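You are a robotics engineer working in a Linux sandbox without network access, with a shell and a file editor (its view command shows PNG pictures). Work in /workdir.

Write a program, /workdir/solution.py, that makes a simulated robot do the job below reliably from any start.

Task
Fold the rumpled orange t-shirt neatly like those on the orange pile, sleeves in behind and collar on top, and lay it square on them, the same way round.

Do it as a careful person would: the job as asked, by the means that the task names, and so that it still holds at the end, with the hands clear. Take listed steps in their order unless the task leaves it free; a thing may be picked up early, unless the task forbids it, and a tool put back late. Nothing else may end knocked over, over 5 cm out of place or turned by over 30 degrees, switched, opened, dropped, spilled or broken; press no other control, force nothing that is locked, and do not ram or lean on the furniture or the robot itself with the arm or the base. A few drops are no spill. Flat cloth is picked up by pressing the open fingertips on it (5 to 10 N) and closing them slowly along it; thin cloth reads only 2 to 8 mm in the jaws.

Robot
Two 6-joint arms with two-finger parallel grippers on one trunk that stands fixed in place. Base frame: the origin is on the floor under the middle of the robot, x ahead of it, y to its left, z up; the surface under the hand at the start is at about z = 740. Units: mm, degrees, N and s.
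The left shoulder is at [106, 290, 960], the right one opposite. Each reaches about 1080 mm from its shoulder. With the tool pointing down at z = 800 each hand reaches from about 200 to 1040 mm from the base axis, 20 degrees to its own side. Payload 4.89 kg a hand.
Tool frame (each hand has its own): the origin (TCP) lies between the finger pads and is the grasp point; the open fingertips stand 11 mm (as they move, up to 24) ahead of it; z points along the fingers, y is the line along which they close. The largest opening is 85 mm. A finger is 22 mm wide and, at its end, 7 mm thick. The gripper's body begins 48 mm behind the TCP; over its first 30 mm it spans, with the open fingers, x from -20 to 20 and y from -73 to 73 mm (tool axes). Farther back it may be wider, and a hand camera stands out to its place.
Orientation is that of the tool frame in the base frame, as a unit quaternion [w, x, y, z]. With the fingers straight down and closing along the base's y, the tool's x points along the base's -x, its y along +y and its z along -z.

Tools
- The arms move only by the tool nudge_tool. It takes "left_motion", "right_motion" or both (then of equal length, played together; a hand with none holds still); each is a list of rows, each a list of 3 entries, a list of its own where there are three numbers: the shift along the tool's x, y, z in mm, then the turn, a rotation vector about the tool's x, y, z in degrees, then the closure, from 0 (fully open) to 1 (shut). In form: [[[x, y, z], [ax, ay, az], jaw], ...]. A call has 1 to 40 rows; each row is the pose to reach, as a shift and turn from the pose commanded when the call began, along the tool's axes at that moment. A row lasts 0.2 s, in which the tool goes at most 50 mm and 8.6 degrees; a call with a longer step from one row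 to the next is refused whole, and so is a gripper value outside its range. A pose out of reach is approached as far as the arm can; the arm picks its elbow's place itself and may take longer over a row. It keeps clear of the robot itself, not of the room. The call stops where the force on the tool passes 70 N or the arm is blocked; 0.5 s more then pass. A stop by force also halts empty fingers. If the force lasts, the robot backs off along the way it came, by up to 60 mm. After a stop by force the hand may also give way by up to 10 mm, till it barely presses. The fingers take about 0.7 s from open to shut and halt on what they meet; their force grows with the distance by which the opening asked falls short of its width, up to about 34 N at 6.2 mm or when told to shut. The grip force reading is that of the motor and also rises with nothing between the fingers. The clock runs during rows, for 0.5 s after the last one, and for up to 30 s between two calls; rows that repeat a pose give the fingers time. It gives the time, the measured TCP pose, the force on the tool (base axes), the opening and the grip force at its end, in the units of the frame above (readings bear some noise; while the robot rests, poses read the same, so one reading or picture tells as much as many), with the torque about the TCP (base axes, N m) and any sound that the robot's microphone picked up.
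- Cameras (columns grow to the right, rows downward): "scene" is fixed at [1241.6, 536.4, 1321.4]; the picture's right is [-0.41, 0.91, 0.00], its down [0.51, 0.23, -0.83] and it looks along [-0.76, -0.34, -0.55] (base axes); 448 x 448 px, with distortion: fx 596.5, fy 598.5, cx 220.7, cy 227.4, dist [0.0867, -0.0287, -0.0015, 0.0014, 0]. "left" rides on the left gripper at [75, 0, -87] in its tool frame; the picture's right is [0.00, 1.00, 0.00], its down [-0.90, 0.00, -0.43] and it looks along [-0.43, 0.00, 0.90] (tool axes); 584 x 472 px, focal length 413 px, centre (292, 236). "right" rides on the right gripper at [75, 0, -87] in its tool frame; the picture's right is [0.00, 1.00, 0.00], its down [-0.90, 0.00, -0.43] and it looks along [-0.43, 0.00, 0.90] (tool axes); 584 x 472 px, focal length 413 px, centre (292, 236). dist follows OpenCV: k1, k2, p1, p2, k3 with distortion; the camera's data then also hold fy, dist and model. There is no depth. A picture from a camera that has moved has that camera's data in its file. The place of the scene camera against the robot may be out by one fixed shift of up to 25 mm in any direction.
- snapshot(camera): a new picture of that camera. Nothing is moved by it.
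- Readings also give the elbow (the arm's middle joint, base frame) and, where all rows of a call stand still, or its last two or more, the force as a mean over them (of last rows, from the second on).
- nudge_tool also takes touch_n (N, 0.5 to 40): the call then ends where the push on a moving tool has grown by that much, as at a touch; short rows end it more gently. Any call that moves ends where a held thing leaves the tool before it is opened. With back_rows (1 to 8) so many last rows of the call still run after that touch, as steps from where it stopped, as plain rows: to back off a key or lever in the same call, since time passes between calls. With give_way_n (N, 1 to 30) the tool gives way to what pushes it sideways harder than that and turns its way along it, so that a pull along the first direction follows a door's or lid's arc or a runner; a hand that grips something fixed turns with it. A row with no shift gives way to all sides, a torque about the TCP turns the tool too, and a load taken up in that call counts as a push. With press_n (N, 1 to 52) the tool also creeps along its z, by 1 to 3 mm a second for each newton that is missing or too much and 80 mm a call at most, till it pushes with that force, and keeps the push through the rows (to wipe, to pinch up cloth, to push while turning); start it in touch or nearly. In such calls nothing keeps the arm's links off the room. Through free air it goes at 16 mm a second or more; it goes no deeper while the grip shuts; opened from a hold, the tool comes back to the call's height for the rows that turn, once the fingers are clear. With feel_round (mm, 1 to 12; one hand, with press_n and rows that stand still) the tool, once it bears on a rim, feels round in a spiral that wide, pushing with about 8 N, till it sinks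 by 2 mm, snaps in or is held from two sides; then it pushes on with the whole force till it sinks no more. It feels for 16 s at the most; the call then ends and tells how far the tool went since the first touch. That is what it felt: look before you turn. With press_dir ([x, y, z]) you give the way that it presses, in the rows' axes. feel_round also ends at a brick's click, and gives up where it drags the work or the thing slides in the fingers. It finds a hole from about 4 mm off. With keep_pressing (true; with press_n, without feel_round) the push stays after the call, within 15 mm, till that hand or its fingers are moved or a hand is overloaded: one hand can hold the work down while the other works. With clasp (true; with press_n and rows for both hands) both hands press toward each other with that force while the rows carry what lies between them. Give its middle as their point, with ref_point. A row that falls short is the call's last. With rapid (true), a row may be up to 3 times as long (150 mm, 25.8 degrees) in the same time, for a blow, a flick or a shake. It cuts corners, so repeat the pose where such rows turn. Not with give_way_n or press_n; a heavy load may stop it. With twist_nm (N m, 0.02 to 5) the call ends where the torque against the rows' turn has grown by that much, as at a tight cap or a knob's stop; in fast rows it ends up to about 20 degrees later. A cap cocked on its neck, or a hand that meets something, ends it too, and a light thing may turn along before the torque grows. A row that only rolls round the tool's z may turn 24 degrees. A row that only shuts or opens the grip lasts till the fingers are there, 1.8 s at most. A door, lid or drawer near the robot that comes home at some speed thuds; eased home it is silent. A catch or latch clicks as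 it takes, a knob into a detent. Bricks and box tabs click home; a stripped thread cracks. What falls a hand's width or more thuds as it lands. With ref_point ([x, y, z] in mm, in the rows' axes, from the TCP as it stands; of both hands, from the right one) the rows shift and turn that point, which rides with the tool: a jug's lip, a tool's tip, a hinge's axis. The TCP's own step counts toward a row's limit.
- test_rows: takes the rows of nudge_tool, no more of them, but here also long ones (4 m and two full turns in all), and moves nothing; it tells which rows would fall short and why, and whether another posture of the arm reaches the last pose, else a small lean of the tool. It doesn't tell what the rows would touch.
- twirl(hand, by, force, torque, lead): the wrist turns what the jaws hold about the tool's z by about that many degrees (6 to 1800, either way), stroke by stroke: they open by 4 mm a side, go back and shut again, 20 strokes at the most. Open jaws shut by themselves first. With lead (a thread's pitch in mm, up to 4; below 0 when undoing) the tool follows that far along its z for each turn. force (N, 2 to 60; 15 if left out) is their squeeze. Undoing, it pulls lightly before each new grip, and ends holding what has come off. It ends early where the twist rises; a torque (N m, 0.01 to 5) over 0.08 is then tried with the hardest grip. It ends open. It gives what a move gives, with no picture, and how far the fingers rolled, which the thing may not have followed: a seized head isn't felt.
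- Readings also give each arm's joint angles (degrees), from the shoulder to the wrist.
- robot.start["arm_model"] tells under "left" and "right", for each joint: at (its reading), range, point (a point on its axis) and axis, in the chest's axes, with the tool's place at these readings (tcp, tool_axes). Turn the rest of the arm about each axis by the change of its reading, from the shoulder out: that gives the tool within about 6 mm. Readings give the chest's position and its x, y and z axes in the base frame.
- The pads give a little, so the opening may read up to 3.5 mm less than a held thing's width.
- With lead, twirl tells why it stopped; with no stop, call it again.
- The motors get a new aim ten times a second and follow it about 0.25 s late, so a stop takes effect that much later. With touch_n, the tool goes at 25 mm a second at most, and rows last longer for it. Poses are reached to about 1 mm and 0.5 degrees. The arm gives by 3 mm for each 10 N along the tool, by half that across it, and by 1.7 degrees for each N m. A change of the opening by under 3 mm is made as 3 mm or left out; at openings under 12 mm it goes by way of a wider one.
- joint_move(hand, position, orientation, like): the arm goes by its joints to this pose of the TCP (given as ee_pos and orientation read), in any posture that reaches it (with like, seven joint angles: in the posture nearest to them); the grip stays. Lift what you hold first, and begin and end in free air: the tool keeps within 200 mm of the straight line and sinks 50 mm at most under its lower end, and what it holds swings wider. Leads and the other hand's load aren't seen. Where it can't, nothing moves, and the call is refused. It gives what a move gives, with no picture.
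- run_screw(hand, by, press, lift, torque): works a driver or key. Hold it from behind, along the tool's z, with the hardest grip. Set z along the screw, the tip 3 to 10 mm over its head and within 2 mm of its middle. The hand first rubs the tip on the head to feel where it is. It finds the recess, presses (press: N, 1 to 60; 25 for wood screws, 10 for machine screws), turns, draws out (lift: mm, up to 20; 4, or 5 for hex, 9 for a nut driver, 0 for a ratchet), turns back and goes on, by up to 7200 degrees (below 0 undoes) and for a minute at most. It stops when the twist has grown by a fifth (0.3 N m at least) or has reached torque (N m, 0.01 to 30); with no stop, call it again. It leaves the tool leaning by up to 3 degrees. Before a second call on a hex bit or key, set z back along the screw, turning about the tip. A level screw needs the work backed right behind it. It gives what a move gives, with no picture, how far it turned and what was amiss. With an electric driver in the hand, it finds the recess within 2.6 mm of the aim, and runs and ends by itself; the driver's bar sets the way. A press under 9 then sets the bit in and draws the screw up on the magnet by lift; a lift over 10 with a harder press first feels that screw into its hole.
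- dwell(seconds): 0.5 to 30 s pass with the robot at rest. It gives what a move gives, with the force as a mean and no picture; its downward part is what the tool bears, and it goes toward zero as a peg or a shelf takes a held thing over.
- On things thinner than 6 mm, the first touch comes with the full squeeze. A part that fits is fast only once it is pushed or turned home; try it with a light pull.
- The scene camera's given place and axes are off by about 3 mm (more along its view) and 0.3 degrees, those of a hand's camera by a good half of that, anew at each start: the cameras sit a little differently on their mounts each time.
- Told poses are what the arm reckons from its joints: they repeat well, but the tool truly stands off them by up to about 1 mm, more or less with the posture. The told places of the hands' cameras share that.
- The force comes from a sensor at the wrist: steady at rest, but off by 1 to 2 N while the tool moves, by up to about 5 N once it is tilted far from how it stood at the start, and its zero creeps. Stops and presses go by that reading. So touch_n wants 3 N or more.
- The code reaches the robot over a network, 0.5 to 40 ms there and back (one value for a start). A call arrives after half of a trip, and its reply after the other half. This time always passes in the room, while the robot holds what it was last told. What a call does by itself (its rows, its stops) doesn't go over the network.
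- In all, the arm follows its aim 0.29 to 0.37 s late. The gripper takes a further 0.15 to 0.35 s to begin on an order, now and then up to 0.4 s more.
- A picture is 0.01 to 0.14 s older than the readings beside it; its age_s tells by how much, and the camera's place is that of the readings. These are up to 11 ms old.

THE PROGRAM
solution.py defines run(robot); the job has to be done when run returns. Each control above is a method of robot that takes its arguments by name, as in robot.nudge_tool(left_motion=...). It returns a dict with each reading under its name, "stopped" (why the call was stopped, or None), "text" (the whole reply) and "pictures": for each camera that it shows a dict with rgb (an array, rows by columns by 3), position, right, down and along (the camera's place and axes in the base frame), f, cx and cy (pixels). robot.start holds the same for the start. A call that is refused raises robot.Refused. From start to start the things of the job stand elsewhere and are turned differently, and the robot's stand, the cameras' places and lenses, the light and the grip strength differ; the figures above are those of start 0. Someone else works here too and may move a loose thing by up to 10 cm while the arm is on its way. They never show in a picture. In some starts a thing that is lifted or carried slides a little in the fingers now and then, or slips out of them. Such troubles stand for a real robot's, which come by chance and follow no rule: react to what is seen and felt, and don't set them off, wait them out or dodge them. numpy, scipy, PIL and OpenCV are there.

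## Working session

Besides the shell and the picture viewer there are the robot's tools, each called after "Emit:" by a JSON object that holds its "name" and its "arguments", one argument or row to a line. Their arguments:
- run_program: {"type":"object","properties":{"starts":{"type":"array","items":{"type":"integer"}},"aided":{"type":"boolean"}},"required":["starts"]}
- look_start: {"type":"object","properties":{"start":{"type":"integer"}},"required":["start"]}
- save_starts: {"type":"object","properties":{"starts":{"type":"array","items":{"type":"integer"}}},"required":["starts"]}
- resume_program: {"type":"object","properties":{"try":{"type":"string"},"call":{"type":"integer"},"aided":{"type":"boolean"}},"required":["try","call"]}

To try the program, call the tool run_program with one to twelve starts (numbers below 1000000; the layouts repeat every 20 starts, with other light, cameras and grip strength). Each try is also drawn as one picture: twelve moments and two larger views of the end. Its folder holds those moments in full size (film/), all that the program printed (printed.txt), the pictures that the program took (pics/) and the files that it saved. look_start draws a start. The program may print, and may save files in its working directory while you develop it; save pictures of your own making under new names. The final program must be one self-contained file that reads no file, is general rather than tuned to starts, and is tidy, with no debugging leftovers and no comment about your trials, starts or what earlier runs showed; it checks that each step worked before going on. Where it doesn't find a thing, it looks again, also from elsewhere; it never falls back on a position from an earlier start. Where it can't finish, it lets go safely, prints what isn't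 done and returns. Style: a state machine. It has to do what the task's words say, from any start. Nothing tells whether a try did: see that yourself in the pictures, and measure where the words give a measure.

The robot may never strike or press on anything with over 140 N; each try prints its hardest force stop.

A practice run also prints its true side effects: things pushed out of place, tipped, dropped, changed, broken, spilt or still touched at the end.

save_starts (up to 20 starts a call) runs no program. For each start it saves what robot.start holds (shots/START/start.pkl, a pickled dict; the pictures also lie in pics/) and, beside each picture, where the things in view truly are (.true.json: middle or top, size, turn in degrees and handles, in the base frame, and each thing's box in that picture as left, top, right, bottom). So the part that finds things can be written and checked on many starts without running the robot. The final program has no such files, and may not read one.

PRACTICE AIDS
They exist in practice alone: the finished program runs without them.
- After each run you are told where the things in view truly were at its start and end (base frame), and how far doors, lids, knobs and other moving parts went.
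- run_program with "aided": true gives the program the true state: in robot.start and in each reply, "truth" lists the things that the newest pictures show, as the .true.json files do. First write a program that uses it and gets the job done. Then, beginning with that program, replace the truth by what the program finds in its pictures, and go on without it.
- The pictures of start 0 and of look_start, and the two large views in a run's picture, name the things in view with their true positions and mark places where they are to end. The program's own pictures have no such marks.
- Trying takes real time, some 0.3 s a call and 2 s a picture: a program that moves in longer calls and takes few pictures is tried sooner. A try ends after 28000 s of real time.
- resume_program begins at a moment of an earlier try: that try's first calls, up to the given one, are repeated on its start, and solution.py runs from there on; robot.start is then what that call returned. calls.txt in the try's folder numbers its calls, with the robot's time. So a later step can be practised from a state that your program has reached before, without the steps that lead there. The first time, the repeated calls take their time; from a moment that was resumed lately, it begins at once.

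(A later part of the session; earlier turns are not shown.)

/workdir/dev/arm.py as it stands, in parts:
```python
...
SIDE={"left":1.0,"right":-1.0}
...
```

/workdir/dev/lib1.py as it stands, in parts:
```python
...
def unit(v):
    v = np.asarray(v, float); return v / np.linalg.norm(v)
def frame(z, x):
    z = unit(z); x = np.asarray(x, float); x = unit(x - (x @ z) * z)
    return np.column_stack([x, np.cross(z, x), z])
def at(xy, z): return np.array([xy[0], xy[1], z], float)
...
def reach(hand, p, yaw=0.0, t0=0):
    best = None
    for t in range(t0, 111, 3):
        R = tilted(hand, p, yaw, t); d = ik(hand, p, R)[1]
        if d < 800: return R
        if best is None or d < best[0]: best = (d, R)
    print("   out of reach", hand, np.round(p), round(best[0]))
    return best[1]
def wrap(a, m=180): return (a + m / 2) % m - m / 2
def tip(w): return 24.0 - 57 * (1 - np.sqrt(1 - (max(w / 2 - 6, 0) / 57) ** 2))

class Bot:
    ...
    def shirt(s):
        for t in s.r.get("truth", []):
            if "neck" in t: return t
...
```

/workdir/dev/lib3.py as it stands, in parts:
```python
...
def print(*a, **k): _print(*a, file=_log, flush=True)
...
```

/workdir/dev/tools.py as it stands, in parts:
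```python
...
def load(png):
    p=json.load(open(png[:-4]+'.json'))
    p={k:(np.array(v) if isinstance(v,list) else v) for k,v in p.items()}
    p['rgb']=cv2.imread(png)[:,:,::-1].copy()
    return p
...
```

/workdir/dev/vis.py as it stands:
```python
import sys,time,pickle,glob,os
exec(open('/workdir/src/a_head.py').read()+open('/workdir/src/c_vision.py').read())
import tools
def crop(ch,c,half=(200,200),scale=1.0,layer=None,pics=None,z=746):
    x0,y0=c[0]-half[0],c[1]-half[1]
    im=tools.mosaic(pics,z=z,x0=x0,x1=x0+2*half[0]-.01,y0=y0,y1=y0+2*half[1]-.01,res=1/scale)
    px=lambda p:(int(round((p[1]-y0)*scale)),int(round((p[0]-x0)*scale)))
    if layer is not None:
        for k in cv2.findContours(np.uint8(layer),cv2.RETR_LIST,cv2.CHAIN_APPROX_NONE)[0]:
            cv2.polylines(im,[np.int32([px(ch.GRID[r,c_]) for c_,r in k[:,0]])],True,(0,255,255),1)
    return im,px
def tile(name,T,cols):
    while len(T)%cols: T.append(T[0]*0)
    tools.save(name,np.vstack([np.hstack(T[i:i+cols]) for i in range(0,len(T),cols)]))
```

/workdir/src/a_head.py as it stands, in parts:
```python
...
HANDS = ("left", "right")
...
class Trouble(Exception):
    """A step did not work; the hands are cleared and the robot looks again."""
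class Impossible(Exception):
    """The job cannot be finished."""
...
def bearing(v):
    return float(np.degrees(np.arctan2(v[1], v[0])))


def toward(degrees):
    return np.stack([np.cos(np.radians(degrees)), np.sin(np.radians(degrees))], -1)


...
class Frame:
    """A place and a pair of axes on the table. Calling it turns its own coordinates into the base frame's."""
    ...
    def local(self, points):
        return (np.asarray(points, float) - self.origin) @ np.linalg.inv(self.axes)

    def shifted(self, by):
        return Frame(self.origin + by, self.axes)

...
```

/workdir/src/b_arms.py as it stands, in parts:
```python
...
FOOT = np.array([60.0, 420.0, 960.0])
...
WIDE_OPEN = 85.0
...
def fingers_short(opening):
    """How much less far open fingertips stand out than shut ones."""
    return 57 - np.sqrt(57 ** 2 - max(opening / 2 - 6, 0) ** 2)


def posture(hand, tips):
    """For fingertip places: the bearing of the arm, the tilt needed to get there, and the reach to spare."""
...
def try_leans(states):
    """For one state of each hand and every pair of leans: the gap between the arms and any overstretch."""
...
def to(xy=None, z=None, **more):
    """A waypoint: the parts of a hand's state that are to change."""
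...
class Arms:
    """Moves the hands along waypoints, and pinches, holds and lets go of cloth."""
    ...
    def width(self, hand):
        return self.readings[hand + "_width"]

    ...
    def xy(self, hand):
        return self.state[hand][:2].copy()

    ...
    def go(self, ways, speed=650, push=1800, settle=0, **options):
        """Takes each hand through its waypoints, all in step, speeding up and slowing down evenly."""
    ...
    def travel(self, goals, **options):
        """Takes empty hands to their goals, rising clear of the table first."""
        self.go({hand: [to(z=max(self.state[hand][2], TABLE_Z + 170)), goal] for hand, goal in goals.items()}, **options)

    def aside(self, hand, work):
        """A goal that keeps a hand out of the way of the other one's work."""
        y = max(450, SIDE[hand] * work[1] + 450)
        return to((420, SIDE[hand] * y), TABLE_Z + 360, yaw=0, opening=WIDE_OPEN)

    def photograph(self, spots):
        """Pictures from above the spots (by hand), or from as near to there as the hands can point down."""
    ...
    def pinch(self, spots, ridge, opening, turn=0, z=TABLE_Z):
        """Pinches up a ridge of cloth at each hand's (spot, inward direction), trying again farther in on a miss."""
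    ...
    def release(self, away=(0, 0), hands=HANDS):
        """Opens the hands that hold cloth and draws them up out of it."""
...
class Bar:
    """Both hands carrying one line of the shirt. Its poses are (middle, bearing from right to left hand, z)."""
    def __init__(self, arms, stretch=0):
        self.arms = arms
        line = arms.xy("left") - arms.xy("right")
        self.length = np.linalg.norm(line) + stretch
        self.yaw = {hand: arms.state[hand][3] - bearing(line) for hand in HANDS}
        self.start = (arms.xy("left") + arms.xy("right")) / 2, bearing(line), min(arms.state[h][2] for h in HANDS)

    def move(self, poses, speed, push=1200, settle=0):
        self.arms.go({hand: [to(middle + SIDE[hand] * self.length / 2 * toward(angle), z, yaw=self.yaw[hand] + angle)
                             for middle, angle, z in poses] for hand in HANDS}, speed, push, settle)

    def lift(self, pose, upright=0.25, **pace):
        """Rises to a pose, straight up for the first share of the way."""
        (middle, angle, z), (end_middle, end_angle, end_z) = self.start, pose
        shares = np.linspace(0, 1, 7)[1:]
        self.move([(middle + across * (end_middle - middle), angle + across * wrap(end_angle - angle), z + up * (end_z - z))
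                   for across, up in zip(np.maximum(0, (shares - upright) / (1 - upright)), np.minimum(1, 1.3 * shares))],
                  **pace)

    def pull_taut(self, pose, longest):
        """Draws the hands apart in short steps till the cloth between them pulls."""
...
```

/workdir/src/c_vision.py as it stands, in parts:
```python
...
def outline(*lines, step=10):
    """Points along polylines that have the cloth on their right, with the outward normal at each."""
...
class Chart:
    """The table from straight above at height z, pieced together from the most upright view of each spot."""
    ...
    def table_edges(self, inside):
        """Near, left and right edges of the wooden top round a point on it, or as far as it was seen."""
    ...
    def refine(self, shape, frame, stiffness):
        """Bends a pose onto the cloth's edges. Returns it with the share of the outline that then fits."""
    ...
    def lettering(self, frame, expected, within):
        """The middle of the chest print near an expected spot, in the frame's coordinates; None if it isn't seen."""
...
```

View /workdir/runs/015_start6/film.png

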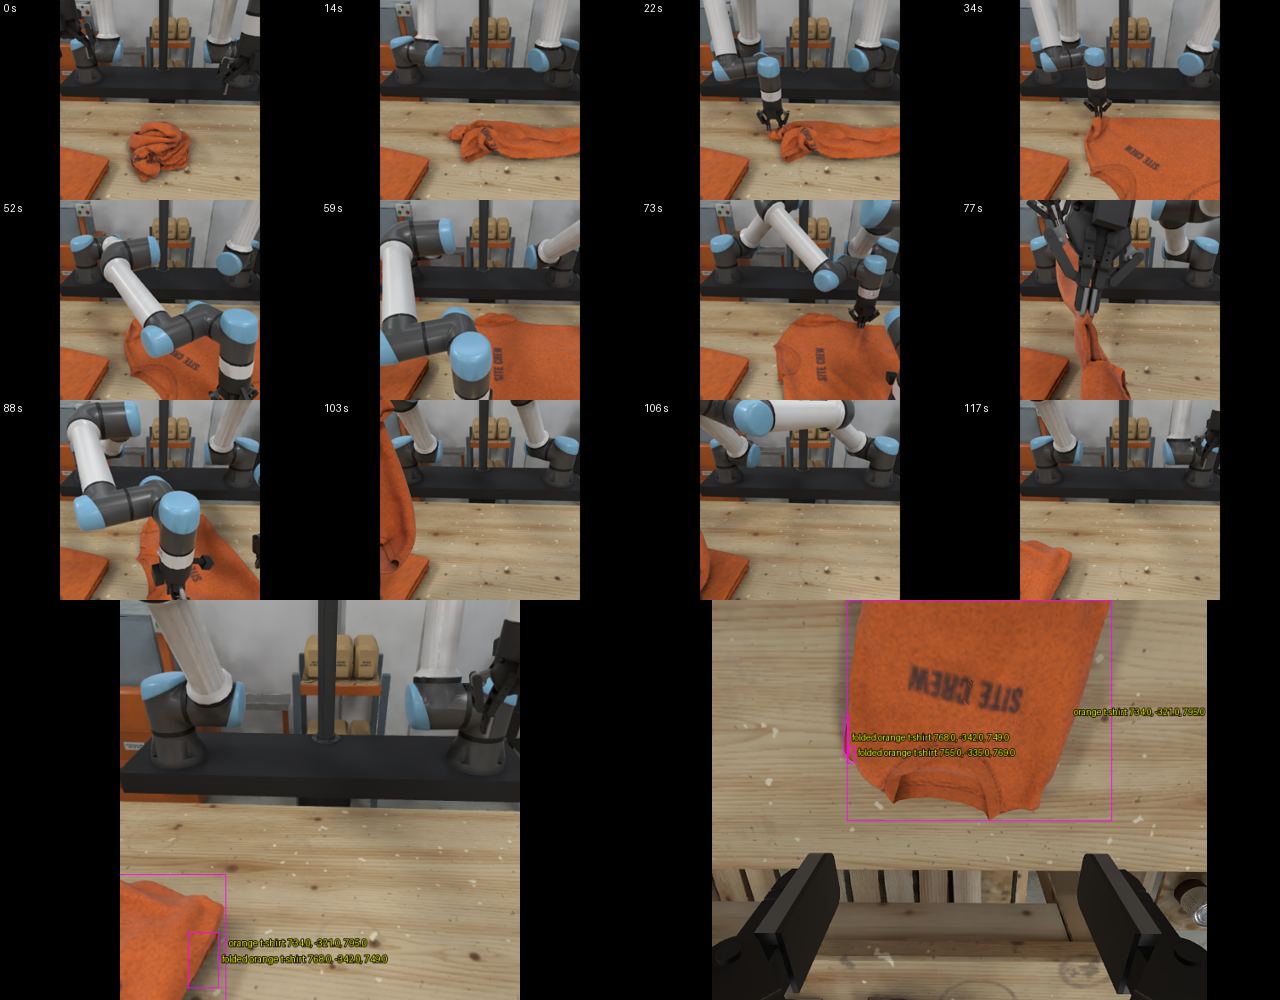

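```bash
cd /workdir; cat runs/015_start6/printed.txt; cat dev/t5.py dev/t6.py dev/t7.py; ls shots/6 shots/6/pics; cat shots/6/pics/*scene*.true.json
```

```text
sim 116.5 real 2004
exec(open('vis.py').read())
for r in sorted(glob.glob('../runs/017_*')+glob.glob('../runs/018_*')):
    pics,tr=pickle.load(open(r+'/survey_all.pkl','rb'))
    pile,q=Chart(pics,775).fit(PILE,1e5)
    e=Chart(pics).table_edges(pile.origin); ch=Chart(pics,743,pile)
    sh=[t for t in tr if 'neck' in t][0]; oc=np.array(sh['own_corners'][0][:2]); F=Frame.at(oc,bearing(sh['centre'][:2]-oc))
    print(r[-2:],np.r_[pile.origin,pile.heading].round(),e,[F.local(t).round().tolist() for t,_ in ch.tips()[:2]])
exec(open('vis.py').read())
PILES={6:(755,-335,-103),13:(592,-372,-95),18:(642,-439,-105),10:(701,-354,-107),17:(545,-388,-93),19:(711,-283,-72)}
T=[]
for tag,pat in (('diag','007_*'),('diag','012_*'),('diag','015_*'),('side','012_*'),('flat','015_*'),('half','015_*')):
  for r in sorted(glob.glob('../runs/'+pat)):
    if not os.path.exists(r+f'/survey_{tag}.pkl'): continue
    pics,tr=pickle.load(open(r+f'/survey_{tag}.pkl','rb')); k=int(r.split('start')[1]); pile=Frame.at(PILES[k][:2],PILES[k][2]+90)
    ch=Chart(pics,pile=pile)
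    fits={'diag':ch.fit(SPREAD,400,(1,-1)),'flat':ch.fit(FLAT,400),'half':ch.fit(HALVED,400)}
    name={'side':'flat'}.get(tag,tag); f,q=fits[name]; shape={'diag':SPREAD,'flat':FLAT,'half':HALVED}[name]
    L=ch.lettering(f,np.array([PRINT_U,0]),70)
    print(r[8:],tag,{a:round(b[1],2) for a,b in fits.items()},round(f.heading),f.mirror,np.linalg.norm(f.axes,axis=1).round(2),round(unit(f.axes[0])@unit(f.axes[1]),2),None if L is None else L.round())
    im,px=crop(ch,f([340,60]),(340,400),.45,None,pics)
    for p in f(shape[0]): cv2.circle(im,px(p),1,(0,255,255),-1)
    if L is not None: cv2.circle(im,px(f(L)),3,(0,255,0),-1)
    cv2.putText(im,r[8:]+' '+tag,(3,14),0,.45,(255,255,0)); T.append(im)
tile('fits',T,5)
exec(open('vis.py').read())
PILES={6:(755,-335,-103),13:(592,-372,-95),18:(642,-439,-105),10:(701,-354,-107),17:(545,-388,-93),19:(711,-283,-72)}
T=[]
for r in sorted(glob.glob('../runs/0*/survey_tail.pkl')):
    pics,tr=pickle.load(open(r,'rb')); k=int(r.split('start')[1].split('/')[0]); pile=Frame.at(PILES[k][:2],PILES[k][2]+90)
    ch=Chart(pics,pile=pile); t=ch.tail(np.array([0,-1.])); oc=np.array(tr['own_corners'][2][:2])
    print(r[8:20],None if t is None else (t-oc).round())
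    im,px=crop(ch,oc+[30,80],(130,150),1,ch.cloth,pics); cv2.circle(im,px(oc),3,(0,255,0),-1)
    if t is not None: cv2.circle(im,px(t),4,(0,0,255),-1)
    T.append(im)
tile('tails',T,6)
shots/6:
pics
start.pkl

shots/6/pics:
000_left.json
000_left.png
000_left.true.json
000_right.json
000_right.png
000_right.true.json
000_scene.json
000_scene.png
000_scene.true.json
{"time_s": 0.0, "things": [{"name": "orange t-shirt", "centre": [548.0, 1.0, 781.0], "corners": [[598.0, 110.0, 751.0], [425.0, 81.0, 752.0], [503.0, -103.0, 769.0], [682.0, -40.0, 742.0]], "top_z": 881.0, "own_corners": [[429.0, 81.0, 742.0], [553.0, 19.0, 741.0], [443.0, -49.0, 743.0], [503.0, 97.0, 741.0]], "lies_open": 0.13, "neck": [680.0, -46.0, 749.0], "box": [154, 272, 294, 409]}, {"name": "folded orange t-shirt", "centre": [755.0, -335.0, 769.0], "size": [286.0, 372.0, 20.0], "yaw": -103.0, "tilt": 0, "foot_top_z": [760.0, 779.0], "box": [-11, 325, 111, 460]}, {"name": "folded orange t-shirt", "centre": [768.0, -342.0, 749.0], "size": [286.0, 372.0, 20.0], "yaw": -106.0, "tilt": 0, "foot_top_z": [736.0, 762.0], "box": [56, 370, 110, 458]}]}
```

```bash
cd /workdir; for d in runs/016_*; do echo $d; cut -c1-200 $d/log.txt | sed -e 's/l:\[[^r]*r:/r:/' ; done | head -120
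```

```text
runs/016_start12
[([667.0, -287.0, 769.0], -71.0, 0), ([682.0, -292.0, 749.0], -74.0, 0)]
#1 [2.9s 3r] beside  r:[615, -112, 740, 109, 0, -20] F[1.2, -0.4, -0.5] w85.2
#2 [3.9s 5r] push  r:[623, -136, 740, 109, 0, -20] F[1.0, 0.0, -0.4] w85.2
#3 [5.3s 7r] push  r:[629, -155, 740, 109, 0, -20] F[0.9, 0.4, -1.0] w85.2
#4 [6.5s 10r] push  r:[642, -192, 740, 109, 0, -20] F[1.2, 3.5, 3.6] w86.4
#5 [9.7s 18r] push  r:[708, -382, 740, 109, 0, -20] F[-1.8, 8.8, 14.7] w83.6
[]
runs/016_start13
#3 [6.2s 66r] pinch 3.3s wig 1.5 n 7  r:[529, -185, 1092, 0, 0, 0] F[0.0, -0.1, 0.1] w85.2
#4 [7.6s 84r] lifted  r:[529, -185, 1092, 0, 0, 0] F[0.0, 0.0, 0.1] w85.2
   truth [614, -76, 781] [[500, 14, 765], [621, -58, 741], [507, -119, 743], [575, 22, 741]] [743, -132, 749] 0.13 881.0
#6 [10.9s 119r] released  r:[529, -185, 1092, 0, 0, 0] F[0.0, -0.1, 0.0] w85.2
#10 [16.4s 174r] pinch 3.2s wig 3 n 7  r:[529, -185, 1092, 0, 0, 0] F[0.0, -0.1, 0.0] w85.2
#11 [17.8s 193r] lifted  r:[529, -185, 1092, 0, 0, 0] F[0.0, -0.1, 0.2] w85.2
   truth [613, -75, 781] [[483, 4, 766], [621, -58, 741], [507, -119, 743], [576, 24, 741]] [743, -131, 749] 0.13 881.0
#13 [21.1s 226r] released  r:[529, -185, 1092, 0, 0, 0] F[-0.1, -0.1, 0.0] w85.2
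#17 [27.3s 280r] pinch 3.3s wig 1.5 n 5  r:[529, -185, 1092, 0, 0, 0] F[-0.1, -0.1, 0.0] w85.2
#18 [28.7s 296r] lifted  r:[529, -185, 1092, 0, 0, 0] F[-0.1, -0.2, -0.1] w85.2
   truth [612, -75, 781] [[484, 15, 768], [620, -58, 741], [507, -119, 742], [576, 25, 741]] [743, -131, 749] 0.13 880.0
#20 [32.0s 325r] released  r:[529, -185, 1092, 0, 0, 0] F[0.1, -0.3, -0.1] w85.2
#24 [37.9s 379r] pinch 3.6s wig 0.7 n 7  r:[529, -185, 1092, 0, 0, 0] F[0.1, -0.2, 0.2] w85.2
#25 [39.4s 397r] lifted  r:[529, -185, 1092, 0, 0, 0] F[-0.1, -0.3, 0.1] w85.2
   truth [611, -74, 781] [[481, 20, 772], [620, -58, 741], [507, -119, 742], [576, 26, 741]] [743, -131, 749] 0.13 880.0
#27 [42.6s 423r] released  r:[529, -185, 1092, 0, 0, 0] F[-0.1, -0.3, 0.1] w85.2
runs/016_start17
#3 [6.4s 63r] pinch 3.3s wig 1.5 n 7  r:[532, -177, 1043, 0, 0, 0] F[-0.4, 0.1, 0.3] w85.3
#4 [7.8s 81r] lifted  r:[532, -177, 1043, 0, 0, 0] F[-0.5, -0.1, 0.1] w85.3
   truth [627, -61, 781] [[519, 34, 768], [636, -45, 741], [519, -98, 743], [596, 39, 741]] [753, -125, 749] 0.13 881.0
#6 [10.9s 114r] released  r:[532, -177, 1043, 0, 0, 0] F[-0.5, 0.1, 0.4] w85.3
#10 [16.5s 176r] pinch 3.3s wig 3 n 7  r:[532, -177, 1043, 0, 0, 0] F[-0.2, 0.3, 0.2] w85.3
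#11 [17.9s 199r] lifted  r:[532, -177, 1043, 0, 0, 0] F[-0.3, 0.1, 0.1] w85.3
   truth [627, -61, 781] [[501, 28, 765], [635, -44, 741], [518, -98, 743], [597, 40, 741]] [753, -125, 749] 0.13 881.0
#13 [21.2s 229r] released  r:[532, -177, 1043, 0, 0, 0] F[-0.3, 0.3, 0.3] w85.3
#17 [26.8s 279r] pinch 3.3s wig 1.5 n 5  r:[532, -177, 1043, 0, 0, 0] F[-0.2, 0.3, 0.3] w85.3
#18 [28.2s 294r] lifted  r:[532, -177, 1043, 0, 0, 0] F[-0.2, 0.3, 0.2] w85.3
   truth [626, -61, 781] [[497, 32, 773], [635, -44, 741], [518, -98, 743], [596, 41, 741]] [753, -125, 749] 0.13 880.0
#20 [31.5s 321r] released  r:[532, -177, 1043, 0, 0, 0] F[-0.3, 0.3, 0.4] w85.3
#24 [38.5s 376r] pinch 4.1s wig 0.7 n 7  r:[532, -177, 1043, 0, 0, 0] F[-0.1, 0.3, 0.3] w85.3
#25 [39.9s 393r] lifted  r:[532, -177, 1043, 0, 0, 0] F[0.0, 0.3, 0.5] w85.3
   truth [625, -60, 781] [[493, 36, 775], [635, -44, 741], [518, -98, 742], [596, 42, 741]] [753, -125, 749] 0.13 879.0
#27 [43.0s 419r] released  r:[532, -177, 1043, 0, 0, 0] F[-0.1, 0.5, 0.4] w85.3
runs/016_start19
#3 [6.1s 63r] pinch 3.2s wig 1.5 n 7  r:[652, -276, 1061, 0, 0, 0] F[-0.7, 0.8, -0.1] w85.2
#4 [7.5s 81r] lifted  r:[652, -276, 1061, 0, 0, 0] F[-0.9, 0.7, -0.5] w85.2
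   truth [717, -8, 781] [[599, 74, 764], [724, 10, 741], [615, -58, 743], [671, 87, 741]] [851, -55, 749] 0.13 881.0
#6 [10.8s 118r] released  r:[652, -276, 1061, 0, 0, 0] F[-0.6, 1.1, -0.5] w85.2
#10 [16.9s 177r] pinch 3.2s wig 3 n 7  r:[652, -276, 1061, 0, 0, 0] F[0.0, 0.8, 0.3] w85.2
#11 [18.3s 197r] lifted  r:[652, -276, 1061, 0, 0, 0] F[-0.2, 0.4, 0.3] w85.2
   truth [717, -8, 781] [[584, 60, 764], [724, 10, 741], [614, -58, 743], [673, 90, 741]] [851, -55, 749] 0.13 881.0
#13 [21.5s 231r] released  r:[652, -276, 1061, 0, 0, 0] F[0.0, 0.5, 0.1] w85.2
#17 [27.6s 286r] pinch 3.2s wig 1.5 n 5  r:[652, -276, 1061, 0, 0, 0] F[0.1, 0.7, -0.1] w85.2
#18 [29.0s 303r] lifted  r:[652, -276, 1061, 0, 0, 0] F[-0.2, 0.5, -0.5] w85.2
   truth [716, -7, 781] [[584, 76, 774], [723, 10, 741], [614, -58, 742], [673, 90, 741]] [851, -55, 749] 0.13 880.0
#20 [32.3s 337r] released  r:[652, -276, 1061, 0, 0, 0] F[0.1, 0.5, -1.0] w85.2
#24 [40.3s 412r] pinch 5.0s wig 0.7 n 7  r:[652, -276, 1061, 0, 0, 0] F[0.0, 0.5, -0.8] w85.2
#25 [41.8s 430r] lifted  r:[652, -276, 1061, 0, 0, 0] F[-0.2, 0.7, 0.3] w85.2
   truth [715, -7, 781] [[577, 74, 767], [723, 10, 741], [614, -58, 742], [672, 91, 741]] [851, -55, 749] 0.13 880.0
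#27 [45.0s 455r] released  r:[652, -276, 1061, 0, 0, 0] F[0.6, 0.6, -0.2] w85.2
runs/016_start5
[([763.0, -268.0, 769.0], -81.0, 0), ([779.0, -264.0, 749.0], -84.0, 0)]
#1 [2.9s 3r] beside  r:[742, -85, 735, 99, 0, 0] F[0.2, -0.1, 0.0] w85.0
#2 [3.9s 4r] push  r:[746, -110, 735, 99, 0, 0] F[-0.4, -0.3, -1.0] w85.0
#3 [5.4s 7r] push  r:[749, -130, 735, 99, 0, 0] F[0.0, 2.4, 0.1] w85.0
#4 [6.6s 11r] push  r:[755, -169, 735, 99, 0, 0] F[0.2, 1.9, -0.1] w85.0
#5 [9.9s 19r] push  r:[787, -367, 735, 99, 0, 0] F[-0.1, 2.3, 0.8] w85.0
[]
runs/016_start8
[([640.0, -387.0, 769.0], -68.0, 0), ([655.0, -394.0, 749.0], -71.0, 0)]
#1 [2.3s 3r] top  r:[648, -387, 769, 0, 0, 0] F[-0.2, 0.1, 0.8] w85.2
#2 [5.9s 12r] dragged  r:[648, -504, 762, 0, 0, 0] F[1.6, 6.7, 9.7] w86.0
[]
```

```bash
cd /workdir/dev; cat > t8.py <<'E'
exec(open('/workdir/src/a_head.py').read()+open('/workdir/src/b_arms.py').read())
import pickle,glob
seen=set()
for r in sorted(glob.glob('../runs/017_*')+glob.glob('../runs/018_*')):
    k=int(r.split('start')[1])%20
    if k in seen: continue
    seen.add(k)
    pics,tr=pickle.load(open(r+'/survey_all.pkl','rb'))
    sh=[t for t in tr if 'neck' in t][0]; oc=np.array(sh['own_corners'][0])
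    print(k,sh['centre'][:2],oc[:2],[np.round(posture(h,oc)).tolist() for h in HANDS],[(t['centre'][:2],t['yaw']) for t in tr if 'yaw' in t])
E
python3 t8.py
```

```text
0 [831.0, 311.0] [725. 407.] [[11.0, 0.0, 402.0], [44.0, 42.0, 14.0]] [([722.0, -2.0], -98.0), ([737.0, -14.0], -101.0)]
1 [665.0, 48.0] [544. 124.] [[-18.0, 0.0, 496.0], [38.0, 0.0, 341.0]] [([827.0, -229.0], -93.0), ([844.0, -242.0], -96.0)]
2 [692.0, -400.0] [ 550. -415.] [[-52.0, 12.0, 106.0], [-15.0, 0.0, 570.0]] []
3 [630.0, -117.0] [490. -87.] [[-38.0, 0.0, 403.0], [23.0, 0.0, 519.0]] [([567.0, -387.0], -79.0), ([583.0, -384.0], -82.0)]
4 [605.0, 131.0] [476. 193.] [[-12.0, 0.0, 585.0], [45.0, 0.0, 329.0]] [([824.0, -276.0], -83.0)]
5 [705.0, 142.0] [585. 221.] [[-7.0, 0.0, 502.0], [41.0, 0.0, 243.0]] [([763.0, -268.0], -81.0), ([779.0, -264.0], -84.0)]
6 [548.0, 1.0] [429.  81.] [[-27.0, 0.0, 559.0], [41.0, 0.0, 444.0]] [([755.0, -335.0], -103.0), ([768.0, -342.0], -106.0)]
7 [751.0, -55.0] [619.  -2.] [[-26.0, 0.0, 368.0], [26.0, 0.0, 370.0]] [([700.0, -374.0], -106.0), ([712.0, -377.0], -109.0)]
8 [683.0, -11.0] [545.  26.] [[-27.0, 0.0, 441.0], [31.0, 0.0, 408.0]] [([640.0, -387.0], -68.0), ([655.0, -394.0], -71.0)]
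9 [760.0, -54.0] [648.  34.] [[-22.0, 0.0, 365.0], [27.0, 0.0, 327.0]] [([730.0, -335.0], -70.0), ([745.0, -340.0], -72.0)]
10 [549.0, -15.0] [433.  67.] [[-28.0, 0.0, 548.0], [40.0, 0.0, 452.0]] [([701.0, -354.0], -107.0), ([713.0, -357.0], -110.0)]
11 [736.0, 112.0] [593. 108.] [[-18.0, 0.0, 448.0], [34.0, 0.0, 319.0]] [([842.0, -295.0], -103.0), ([855.0, -302.0], -106.0)]
12 [715.0, 129.0] [581. 177.] [[-12.0, 0.0, 489.0], [39.0, 0.0, 278.0]] [([667.0, -287.0], -71.0), ([682.0, -292.0], -74.0)]
13 [614.0, -75.0] [501.  12.] [[-30.0, 0.0, 464.0], [32.0, 0.0, 448.0]] [([592.0, -372.0], -95.0), ([608.0, -386.0], -97.0)]
14 [669.0, -439.0] [ 543. -371.] [[-50.0, 3.0, 147.0], [-10.0, 0.0, 574.0]] [([660.0, -797.0], -72.0), ([675.0, -800.0], -75.0)]
15 [824.0, -233.0] [ 681. -227.] [[-38.0, 0.0, 176.0], [5.0, 0.0, 417.0]] []
16 [751.0, 0.0] [610.  17.] [[-25.0, 0.0, 386.0], [27.0, 0.0, 366.0]] [([794.0, -483.0], -91.0)]
17 [628.0, -61.0] [521.  33.] [[-27.0, 0.0, 463.0], [33.0, 0.0, 420.0]] [([545.0, -388.0], -93.0), ([562.0, -400.0], -96.0)]
18 [737.0, -140.0] [627. -50.] [[-29.0, 0.0, 333.0], [22.0, 0.0, 391.0]] [([642.0, -439.0], -105.0), ([654.0, -444.0], -108.0)]
19 [719.0, -8.0] [600.  72.] [[-21.0, 0.0, 424.0], [32.0, 0.0, 339.0]] [([711.0, -283.0], -72.0), ([726.0, -286.0], -75.0)]
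```

```bash
cd /workdir; ls runs/016_start5 runs/016_start5/pics runs/016_start12/pics; cat runs/016_start5/printed.txt;  cat runs/016_start5/calls.txt | tail; for f in runs/016_start5/pics/*true.json; do echo $f; cat $f | cut -c1-1200; echo; done; grep -n "" runs/016_start8/calls.txt | tail -4
```

```text
runs/016_start12/pics:
000_left.json
000_left.png
000_right.json
000_right.png
000_scene.json
000_scene.png
010_right.json
010_right.png

runs/016_start5:
calls.txt
film
film.png
log.txt
pics
printed.txt
solution.py

runs/016_start5/pics:
000_left.json
000_left.png
000_right.json
000_right.png
000_scene.json
000_scene.png
010_right.json
010_right.png
Traceback (most recent call last):
  File "solution.py", line 223, in run
    try: job(b)
         ~~~^^^
  File "solution.py", line 253, in job
    (cx, cy, _), yaw, _ = P()[0]; B = way(yaw + 180); c = np.array([cx + 8, cy])
                          ~~~^^^
IndexError: list index out of range
1 2.9 s nudge_tool
2 3.9 s nudge_tool
3 5.4 s nudge_tool
4 6.6 s nudge_tool
5 9.9 s nudge_tool
6 10.9 s nudge_tool
7 14.0 s nudge_tool
8 14.0 s snapshot
runs/016_start5/pics/*true.json

1:1 2.3 s nudge_tool
2:2 5.9 s nudge_tool
3:3 8.6 s nudge_tool
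4:4 8.6 s snapshotcat: 'runs/016_start5/pics/*true.json': No such file or directory
```

```bash
cd /workdir/src; cat > d_job.py <<'E'


# ---------------------------------------------------------------------------------------------- finding room

class Laying:
    """One way of letting the shirt down, in a frame of its own.

    The hands start from `ends` and pass the (offset along `across`, height) pairs of `path`. The shirt then covers
    `shape`, of which `corners` must be on the table, and is next pinched at `then`.
    """

    def __init__(self, headings, ends, across, path, corners, shape, then):
        self.headings, self.across, self.path = headings, np.array(across), path
        self.ends = {hand: np.array(end, float) for hand, end in ends.items()}
        self.corners = np.array(corners, float)
        self.shape = outline([*shape, shape[0]], step=70)[0]
        self.reach = {hand: [(*then[hand], 0)] if hand in then else [] for hand in {*ends, *then}}
        for hand, end in self.ends.items():
            self.reach[hand] += [(*(end + offset * self.across), height) for offset, height in path]

    def waypoints(self, frame, hand):
        return [to(frame(self.ends[hand] + offset * self.across), TABLE_Z + height) for offset, height in self.path]

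    def bar_poses(self, frame):
        left, right = self.ends["left"], self.ends["right"]
        return [(frame((left + right) / 2 + offset * self.across), bearing(frame(left) - frame(right)), TABLE_Z + height)
                for offset, height in self.path]


# Where the hands pinch the shirt, in its own coordinates.
SEAM_HOLD = {"left": (15, 222), "right": (568, 229)}
WAIST_HOLD = {"left": (FOLD_U, 202), "right": (FOLD_U, -217)}
SIDE_HOLD = {"left": (FOLD_U + 5, 146), "right": (619, 146)}

STRIP = [(-60, -140), (-60, 140), (480, 140), (480, -140)]
UPPER_PART = [(400, 260), (525, 345), (690, 90), (690, -90), (525, -345), (400, -260)]
DROPPING = {hand: Laying([90 * SIDE[hand]], {hand: (0, 0)}, (1, 0), [(60, 720), (420, 40)], STRIP, STRIP, {"left": (0, 0)})
            for hand in HANDS}
TRAILING = Laying([90], {"left": (0, 0)}, (1, 0), [(107, 780), (137, 676), (357, 456), (667, 136)],
                  STRIP, STRIP, {"right": (0, 130)})
SPREADING = Laying(range(-15, 16, 5), {"left": (0, 360), "right": (0, -360)}, (1, 0),
                   [(460, 506), (460, 426), (280, 196), (100, 46), (0, 12)],
                   corners=[(0, 360), (470, 90), (400, -230), (120, -370)],
                   shape=[(0, 360), (470, 90), (400, -230), (250, -370), (0, -370)], then={"right": (420, -35)})
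FLATTENING = {side: Laying(range(-90, -64, 5), {"left": (15, 0), "right": (568, 0)}, (0, side),
                           [(-253, 640), (-273, 540), (127, 100), (227, 12)],
                           corners=[(0, -237), (0, 237), (620, 237), (620, -200)],
                           shape=[(0, -237), (0, 237), *UPPER_PART], then=WAIST_HOLD) for side in (1, -1)}
HALVING = Laying([-70], WAIST_HOLD, (1, 0), [(400, 430), (410, 360), (130, 80), (60, 30), (0, 12)],
                 corners=[(FOLD_U, -237), (FOLD_U, 237), (690, 237), (690, -237)],
                 shape=[(FOLD_U, -237), (FOLD_U, 237), *UPPER_PART], then=SIDE_HOLD)
STACKING = Laying([0], {"left": (-168, 0), "right": (121, 0)}, (0, 1),
                  [(offset, PILE_Z - TABLE_Z + height) for offset, height in
                   [(70, 540), (65, 490), (-143, 294), (-85, 262), (58, 122), (128, 14)]],
                  corners=CORNERS * (PILE_HALF - 20), shape=CORNERS * PILE_HALF, then={})


class Bench:
    """The table top and the pile on it. Weighs places by what hangs over, lies too near the pile or is hard to reach."""

    DEPTH = 850
    NEAREST_X = 335
    OUT_OF_REACH = 2500
    SLIDING = 600

    def __init__(self, edges, pile):
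        self.near, self.left, self.right = edges
        self.pile = pile

    @classmethod
    def strain(cls, hand, xy, height=0):
        z = np.broadcast_to(TABLE_Z + height, xy.shape[:-1])
        _, tilt, spare = posture(hand, np.concatenate([xy, z[..., None]], -1))
        return (3 * np.maximum(0, 40 - spare) ** 2 + 10 * np.maximum(0, cls.NEAREST_X - xy[..., 0]) ** 2
                + (height < 30) * (12 * tilt + 0.3 * tilt ** 2))

    def cost(self, laying, origins, heading, pile=None):
        def placed(points):
            return origins[:, None] + Frame.at((0, 0), heading)(points)

        x, y = np.moveaxis(placed(laying.corners), -1, 0)
        room = np.min([x - self.near, self.near + self.DEPTH - x, self.left - y, y - self.right], 0).min(1)
        cost = np.maximum(0, 20 - room) ** 2 + 0.3 * np.maximum(0, 80 - room)
        if pile is not None:
            gap = (np.abs(pile.local(placed(laying.shape))) - PILE_HALF).max(-1).min(1)
            cost += np.maximum(0, 50 - gap) ** 2 + 0.5 * np.maximum(0, 110 - gap)
        for hand, points in laying.reach.items():
            points = np.array(points)
            cost += self.strain(hand, placed(points[:, :2]), points[:, 2]).sum(1)
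            cost += 0.05 * np.linalg.norm(placed(points[:1, :2])[:, 0] - FOOT[:2] * [1, SIDE[hand]], axis=1)
        return cost

    def place(self, laying, pile=None):
        """The best frame for a laying beside the pile, and its cost."""
        origins = np.mgrid[250:900:12, self.right:self.left + 400:12].reshape(2, -1).T
        costs = np.array([self.cost(laying, origins, heading, pile or self.pile) for heading in laying.headings])
        turn, spot = np.unravel_index(costs.argmin(), costs.shape)
        return Frame.at(origins[spot], laying.headings[turn]), costs.min()

    def stacking_cost(self, pile):
        return self.cost(STACKING, pile.origin[None], pile.heading)[0]

    def best_slide(self, lengths, turns, cost):
        """The pile slid sideways to where a cost is least; the pile itself unless that is worth the trouble."""
        options = [(cost(self.pile), self.pile)]
        for length in lengths:
            for turn in turns:
                pile = self.pile.shifted(length * toward(self.pile.heading + 90 + turn))
                options.append((cost(pile) + self.SLIDING + abs(length) + 3 * abs(turn), pile))
        return min(options, key=lambda option: option[0])[1]

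    def pile_out_of_the_way(self):
        def cost(pile):
            return self.stacking_cost(pile) + sum(self.place(laying, pile)[1] for laying in (SPREADING, FLATTENING[1]))

        return self.best_slide((-80, -160, -240, -320), (0,), cost)

    def pile_within_reach(self):
        return self.best_slide(range(40, 500, 20), (-20, -10, 0, 10, 20), self.stacking_cost)


# ---------------------------------------------------------------------------------------------- the job

class Job:
    """The state machine. Each state does one step and returns the next state, or None when the job is done."""

    MOST_STEPS = 50
    PILE_SEEN = 0.72

    def __init__(self, robot):
        self.arms = Arms(robot)
        self.middle = (self.arms.xy("left")[1] + self.arms.xy("right")[1]) / 2
        self.bench = None
        self.home = None      # where the pile stood before it was slid
        self.focus = None     # where the shirt was last laid
        self.corner = None    # where a corner of it is known to lie
        self.shirt = None     # its pose, as last seen
        self.side = 1         # 1 if that pose has its left side at positive v, -1 if its right side
        self.pictures = []

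    def run(self):
        state = self.survey
        try:
            for _ in range(self.MOST_STEPS):
                try:
                    state = state()
                except Trouble as trouble:
                    print(f"{state.__name__}: {trouble}")
                    state = self.recover
                if state is None:
                    print("The shirt lies folded on the pile.")
                    return
            raise Impossible("it did not come out neat in the tries allowed")
        except Impossible as reason:
            print(f"The shirt is not folded on the pile: {reason}.")
            self.give_up()

    # ------------------------------------------------------------------------------------------ looking

    def survey(self):
        """Photographs the whole table and finds the pile and the table's edges."""
        self.pictures = []
        for middle, shift in ((self.middle, 0), (self.middle - 200, 120), (self.middle + 200, 120)):
            for x, apart in ((400, 200), (660, 200), (660, 580), (400, 580)):
                self.pictures += self.arms.photograph({hand: (x + shift, middle + SIDE[hand] * apart) for hand in HANDS})
            pile, quality = Chart(self.pictures, PILE_Z - 4).fit(PILE, 1e5)
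            if quality > self.PILE_SEEN:
                self.bench = Bench(Chart(self.pictures).table_edges(pile.origin), pile)
                return self.make_room
            if self.bench:  # the shirt hides the pile
                return self.judge
        raise Impossible("the pile was not found")

    def look(self):
        """Photographs the shirt where it was laid, and the pile."""
        x, y = self.focus
        self.pictures = []
        for shift in (-190, 20):
            self.pictures += self.arms.photograph({hand: (x + shift, y + SIDE[hand] * 190) for hand in HANDS})
        return self.judge if self.find_pile(self.bench.pile) else self.survey

    def find_pile(self, expected, z=PILE_Z - 4, least=PILE_SEEN):
        """Measures the pile's pose near where it is expected. Tells whether it was there."""
        pictures = self.arms.photograph({"right": expected((-140, 0))})
        pile, quality = Chart(pictures, z).refine(PILE, Frame.at(expected.origin, expected.heading), 1e5)
        if quality > least:
            self.bench.pile = pile
        return quality > least

    def judge(self):
        """Tells from the newest pictures how the shirt lies, and so what is to be done with it."""
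        chart = Chart(self.pictures, pile=self.bench.pile)
        for shape, mirrors, least in ((HALVED, (1,), 0.8), (FLAT, (1,), 0.75), (SPREAD, (1, -1), 0.7)):
            self.shirt, quality = chart.fit(shape, 400, mirrors)
            if quality < least:
                continue
            face_up = chart.lettering(self.shirt, np.array([PRINT_U, 0]), 70) is not None
            self.side = int(self.shirt.mirror) * (1 if face_up else -1)
            if shape is HALVED:
                if face_up and self.can_pinch(SIDE_HOLD):
                    return self.stack
            elif shape is FLAT and face_up and self.can_pinch(WAIST_HOLD):
                return self.halve
            elif self.can_pinch(SEAM_HOLD):
                return self.flatten
            else:
                self.corner = self.shirt((0, HALF_WIDTH))
            break
        return self.unfold

    def can_pinch(self, hold):
        spots = {hand: self.shirt(hold[hand]) for hand in HANDS}
        gaps, overstretch = try_leans({hand: np.r_[spots[hand], TABLE_Z, 0, 0, 0, 0] for hand in HANDS})
        return (all(Bench.strain(hand, spots[hand]) < Bench.OUT_OF_REACH for hand in HANDS)
                and np.any((gaps > 10) & (overstretch == 0)) and abs(wrap(self.shirt.heading + 70)) < 75)

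    def inspect(self):
        """Checks that the shirt lies square on the pile, print and collar up, with nothing sticking out."""
        pile = self.bench.pile
        self.pictures = []
        for spot in ((-170, 120), (-170, -120), (60, -120), (60, 120)):
            self.pictures += self.arms.photograph({"right": pile(spot)})
        chart = Chart(self.pictures, PILE_Z + 10)
        cloth = pile.local(chart.shirt(chart.footprint))
        overhang = (np.abs(cloth) - PILE_HALF).max(initial=0)
        mark = Chart(self.pictures, PILE_Z + 28).lettering(pile, np.zeros(2), 60)
        if overhang < 25 and mark is not None and np.abs(mark).max() < 28:
            return self.put_pile_back
        print("inspect: the shirt does not lie square on the pile")
        return self.fetch

    # ------------------------------------------------------------------------------------------ folding

    def take(self, hold, ridge, opening, end):
        """Pinches the shirt at a hold with both hands, which are then to turn to the bar pose `end`."""
        spots = {hand: self.shirt(hold[hand]) for hand in HANDS}
        centre = self.shirt((np.mean([u for u, _ in hold.values()]), 0))
        turn = wrap(end[1] - bearing(spots["left"] - spots["right"]))
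        self.arms.pinch({hand: (spot, unit(centre - spot)) for hand, spot in spots.items()},
                        self.shirt.heading + ridge, opening, turn)

    def unfold(self):
        """Hangs the shirt from a corner, trails it on the table, takes its tail and spreads it along that diagonal."""
        arms = self.arms
        tips = [tip for tip in Chart(self.pictures, TABLE_Z + 3, self.bench.pile).tips()
                if Bench.strain("left", tip[0]) < Bench.OUT_OF_REACH]
        if not tips:
            return self.fetch
        if self.corner is not None:
            tips.sort(key=lambda tip: np.linalg.norm(tip[0] - self.corner))
        self.corner = None
        trail, spread = self.bench.place(TRAILING)[0], self.bench.place(SPREADING)[0]
        arms.pinch({"left": tips[0]}, bearing(tips[0][1]), 30)
        hang, *down = TRAILING.waypoints(trail, "left")
        arms.go({"left": [to(z=TABLE_Z + 136), to(trail((167, 0)), TABLE_Z + 486), hang]}, 450, 1200, settle=2)
        arms.go({"left": down}, 400, 1200)

        along = trail.axes[0]
        for view in ((60, 60), (160, 140), (-60, -40)):
            tail = Chart(arms.photograph({"right": trail(view)}), pile=self.bench.pile).tail(-along)
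            if tail is not None:
                break
        else:
            raise Trouble("the shirt's tail was not seen")
        arms.pinch({"right": (tail, along)}, trail.heading + 90, 40)

        hang, *down = SPREADING.bar_poses(spread)
        bar = Bar(arms)
        bar.lift(hang, upright=0.35, speed=400)
        bar.pull_taut(hang, 800)
        bar.move(down, speed=350)
        self.corner = arms.xy("right")
        arms.release()
        self.focus = spread((230, 0))
        return self.look

    def flatten(self):
        """Lifts the shirt by one side seam and lays it flat, face up."""
        laying = FLATTENING[self.side]
        flat = self.bench.place(laying)[0]
        hang, *down = laying.bar_poses(flat)
        self.take(SEAM_HOLD, 0, 32, hang)
        bar = Bar(self.arms, stretch=8)
        bar.lift(hang, speed=400, settle=1)
        bar.move(down, speed=350)
        self.corner = self.arms.xy("left")
        self.arms.release()
        self.focus = flat((FOLD_U, 0))
        return self.look

    def halve(self):
        """Lifts the shirt across its middle and lays it down with the hem behind the shoulders."""
        half = self.bench.place(HALVING, self.bench.pile_within_reach())[0]
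        hang, *down = HALVING.bar_poses(half)
        self.take(WAIST_HOLD, 90, 32, hang)
        bar = Bar(self.arms, stretch=5)
        bar.lift(hang, speed=400, settle=2)
        bar.move(down, speed=300)
        self.arms.release(away=-20 * half.axes[0])
        self.corner, self.focus = None, half((PRINT_U, 0))
        return self.look

    def stack(self):
        """Lifts the halved shirt along its left third and lets it down on the pile to and fro, sleeves underneath."""
        goal = self.bench.pile_within_reach()
        if goal is not self.bench.pile:
            self.drag_pile(goal)
            return self.look
        hang, *down = STACKING.bar_poses(goal)
        self.take(SIDE_HOLD, 0, 36, hang)
        bar = Bar(self.arms, stretch=5)
        bar.lift(hang, upright=0.4, speed=350, push=700, settle=3)
        bar.move(down[:2], speed=220)
        bar.move(down[2:], speed=220)
        self.arms.release(away=20 * goal.axes[1])
        return self.inspect

    # ------------------------------------------------------------------------------------------ moving the pile

    def make_room(self):
        """Slides the pile aside if it stands where the shirt has to be spread."""
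        goal = self.bench.pile_out_of_the_way()
        if goal is self.bench.pile or self.home is not None:
            return self.judge
        self.drag_pile(goal)
        return self.survey

    def drag_pile(self, goal):
        """Slides the bare pile by pressing the fingertips on its top."""
        arms, pile = self.arms, self.bench.pile
        self.home = self.home or pile
        yaw = posture("right", [*pile.origin, PILE_Z])[0]
        arms.travel({"left": arms.aside("left", goal.origin), "right": to(pile.origin, PILE_Z + 60, yaw=yaw, opening=WIDE_OPEN)})
        arms.go({"right": [to(z=PILE_Z - fingers_short(WIDE_OPEN))]}, speed=200, push=1200)
        arms.go({"right": [to(goal.origin)]}, speed=90, push=120, press_n=10)
        self.bench.pile = goal

    def push_pile(self, goal):
        """Slides the pile by pushing on its side, in line with its middle, so that the shirt on it is not touched."""
        arms, pile = self.arms, self.bench.pile
        way = pile.local(goal.origin)
        shares = np.abs(way) / (PILE_HALF + 11)
        normal = -np.sign(way) * (shares == shares.max()) @ pile.axes
        contact = pile(-way / shares.max())
        yaw = bearing(normal) + 180 * (normal @ toward(posture("right", [*contact, TABLE_Z])[0]) < 0)
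        arms.travel({"left": arms.aside("left", goal.origin),
                     "right": to(contact + 45 * normal, PILE_Z + 90, yaw=wrap(yaw), opening=70)})
        arms.go({"right": [to(z=TABLE_Z + 12 - fingers_short(70))]}, speed=200, push=1200)
        end = contact + goal.origin - pile.origin
        arms.go({"right": [to(contact), to(end)]}, speed=80, push=200)
        arms.go({"right": [to(end + 35 * normal)]}, speed=150)
        self.bench.pile = Frame(goal.origin, pile.axes)

    def put_pile_back(self):
        """Pushes the pile back to where it stood, if it was slid."""
        for _ in range(3):
            if self.home is None or np.linalg.norm(self.bench.pile.origin - self.home.origin) < 22:
                return None
            self.push_pile(self.home)
            self.find_pile(self.bench.pile, PILE_Z + 15, 0.4)
        print("The pile may not be quite back in its place.")
        return None

    # ------------------------------------------------------------------------------------------ starting over

    def fetch(self):
        """Takes the shirt with the right hand from on or beyond the pile, to set it down where both hands reach it."""
        pile = self.bench.pile
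        tips = [tip for tip in Chart(self.pictures, TABLE_Z + 3, pile).tips() if Bench.strain("right", tip[0]) < Bench.OUT_OF_REACH]
        spot, z = (tips[0], TABLE_Z) if tips else ((pile((60, 60)), -pile.axes[1]), PILE_Z + 10)
        self.arms.pinch({"right": spot}, bearing(spot[1]), 40, z=z)
        return self.recover

    def recover(self):
        """Sets down what is still held, and looks the table over again."""
        self.set_down()
        return self.survey

    def set_down(self):
        arms = self.arms
        arms.holding = {hand for hand in arms.holding if arms.width(hand) >= arms.EMPTY}
        if len(arms.holding) == 2:
            arms.release(hands=["right"])
        for hand in set(arms.holding):
            idle, = set(HANDS) - {hand}
            place = self.bench.place(DROPPING[hand])[0]
            hang, down = DROPPING[hand].waypoints(place, hand)
            rise = to(z=max(arms.state[hand][2], TABLE_Z + 300))
            arms.go({hand: [rise, hang], idle: [rise, arms.aside(idle, place.origin)]}, 400, 1200, settle=2)
            arms.go({hand: [down]}, 350, 1200)
            arms.release()
            self.corner = place.origin

    def give_up(self):
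        """Lets go of the shirt on the table, puts the pile back and lifts the hands clear."""
        arms = self.arms
        for step in (self.set_down, arms.release, self.put_pile_back,
                     lambda: arms.travel({hand: arms.aside(hand, (0, 0)) for hand in HANDS})):
            try:
                step()
            except Trouble as trouble:
                print(f"while clearing up: {trouble}")


def run(robot):
    Job(robot).run()
E
python3 - <<'E'
import re
p='/workdir/src/b_arms.py'; s=open(p).read()
old=s[s.index("    def move(self, poses"):s.index("    def lift(")]
new='''    def move(self, poses, speed, push=1200, settle=0):
        ways = {hand: [] for hand in HANDS}
        for middle, angle, z in poses:
            turn = wrap(angle - self.start[1])
            for hand in HANDS:
                ways[hand].append(to(middle + SIDE[hand] * self.length / 2 * toward(angle), z, yaw=self.yaw[hand] + turn))
        self.arms.go(ways, speed, push, settle)

'''
s=s.replace(old,new).replace("self.yaw = {hand: arms.state[hand][3] - bearing(line) for hand in HANDS}","self.yaw = {hand: arms.state[hand][3] for hand in HANDS}")
open(p,'w').write(s)
E
cat /workdir/dev/arm.py | head -60; grep -n "def ik" -A25 /workdir/dev/lib1.py
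```

```text
import numpy as np
from scipy.spatial.transform import Rotation as Rot
SIDE={"left":1.0,"right":-1.0}
DOWN=np.array([[-1.0,0,0],[0,1,0],[0,0,-1]]); TIP=24.0
def dot(a,b): return (a*b).sum(-1)
def links(hand,p,R):
    """p: TCP (n,3), R (n,3,3). Returns capsule ends (n,k,2,3), stretch, joint6, joint7."""
    m=np.array([1,SIDE[hand],1.0]); base=np.array([60,420,960.])
    p=p*m; x=R[:,:,0]*m; z=R[:,:,2]*m
    W=p-242*z; rel=W-base
    psi=np.arctan2(rel[:,1],rel[:,0])+np.arcsin(np.clip(134/np.hypot(rel[:,0],rel[:,1]),0,1))
    o=0*psi; l=np.c_[-np.sin(psi),np.cos(psi),o]; r=np.c_[np.cos(psi),np.sin(psi),o]; up=np.array([0,0,1.])
    a=np.cross(z,l); a/=np.linalg.norm(a,axis=1)[:,None]
    P=W-100*a; u,v=dot(P-base,r),P[:,2]-960; d=np.hypot(u,v)
    e=np.arctan2(v,u)+np.arccos(np.clip((d*d+425**2-392**2)/(2*425*d),-1,1))
    E=base+425*(np.cos(e)[:,None]*r+np.sin(e)[:,None]*up)
    cam=p+75*x-87*z
    C=[(base-138*l,E-138*l),(E-147*l,E-27*l),(E-7*l,P+127*l),(P+137*l,P-3*l),(P-20*a,W),(W-20*z,W+170*z),(p-50*z,p+10*z),(cam,cam-25*z)]
    q6=np.degrees(np.arccos(-dot(z,l))); q7=np.degrees(np.arctan2(dot(np.cross(a,-x),-z),dot(a,-x)))
    return np.array(C).transpose(2,0,1,3)*m,d,q6,q7
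RAD=np.array([88,95,38,40,40,42,25,25.])
def gap(CL,CR,detail=False):
    t=np.linspace(0,1,9)[:,None]
    P=CL[:,:,0,None]+t*(CL[:,:,1,None]-CL[:,:,0,None])
    A=CR[:,None,None,:,0]; D=CR[:,None,None,:,1]-A; Q=P[:,:,:,None]-A
    f=np.clip(dot(Q,D)/dot(D,D),0,1)
    g=np.linalg.norm(Q-f[...,None]*D,axis=-1).min(2)-RAD[:,None]-RAD
    return g if detail else g.min((1,2))
31:def ik(hand, p, R):
32-    M = np.diag([1, SIDE[hand], 1.0]); p = M @ np.asarray(p, float); R = M @ R @ M
33-    z = R[:, 2]; W = p - 242 * z - np.array([60, 420, 960.])
34-    rho = np.hypot(W[0], W[1])
35-    if rho < 150: return None, 9999
36-    psi = np.arctan2(W[1], W[0]) + np.arcsin(134 / rho)
37-    l = np.array([-np.sin(psi), np.cos(psi), 0]); r = np.array([np.cos(psi), np.sin(psi), 0])
38-    a = unit(np.cross(z, l))
39-    P = W - 100 * a; u, v = P @ r, P[2]; d = np.hypot(u, v)
40-    if d > 816.9: return None, d
41-    q3 = np.arccos((d * d - 425**2 - 392**2) / (2 * 425 * 392))
42-    q2 = np.arctan2(u, v) - np.arctan2(392 * np.sin(q3), 425 + 392 * np.cos(q3))
43-    q4 = q2 + q3 + np.arctan2(a[2], a @ r)
44-    e = -R[:, 0]
45-    return np.degrees([-psi, q2, q3, q4, np.arccos(-z @ l), np.arctan2(np.cross(a, e) @ (-z), a @ e)]), d
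46-def radial(hand, p): return unit([p[0] - 60, p[1] - 420 * SIDE[hand], 0])
47-def tilted(hand, p, yaw, t):
48-    return Rot.from_rotvec(np.cross(radial(hand, p), UP) * t, degrees=True).as_matrix() @ rz(yaw) @ DOWN
49-def reach(hand, p, yaw=0.0, t0=0):
50-    best = None
51-    for t in range(t0, 111, 3):
52-        R = tilted(hand, p, yaw, t); d = ik(hand, p, R)[1]
53-        if d < 800: return R
54-        if best is None or d < best[0]: best = (d, R)
55-    print("   out of reach", hand, np.round(p), round(best[0]))
56-    return best[1]
```

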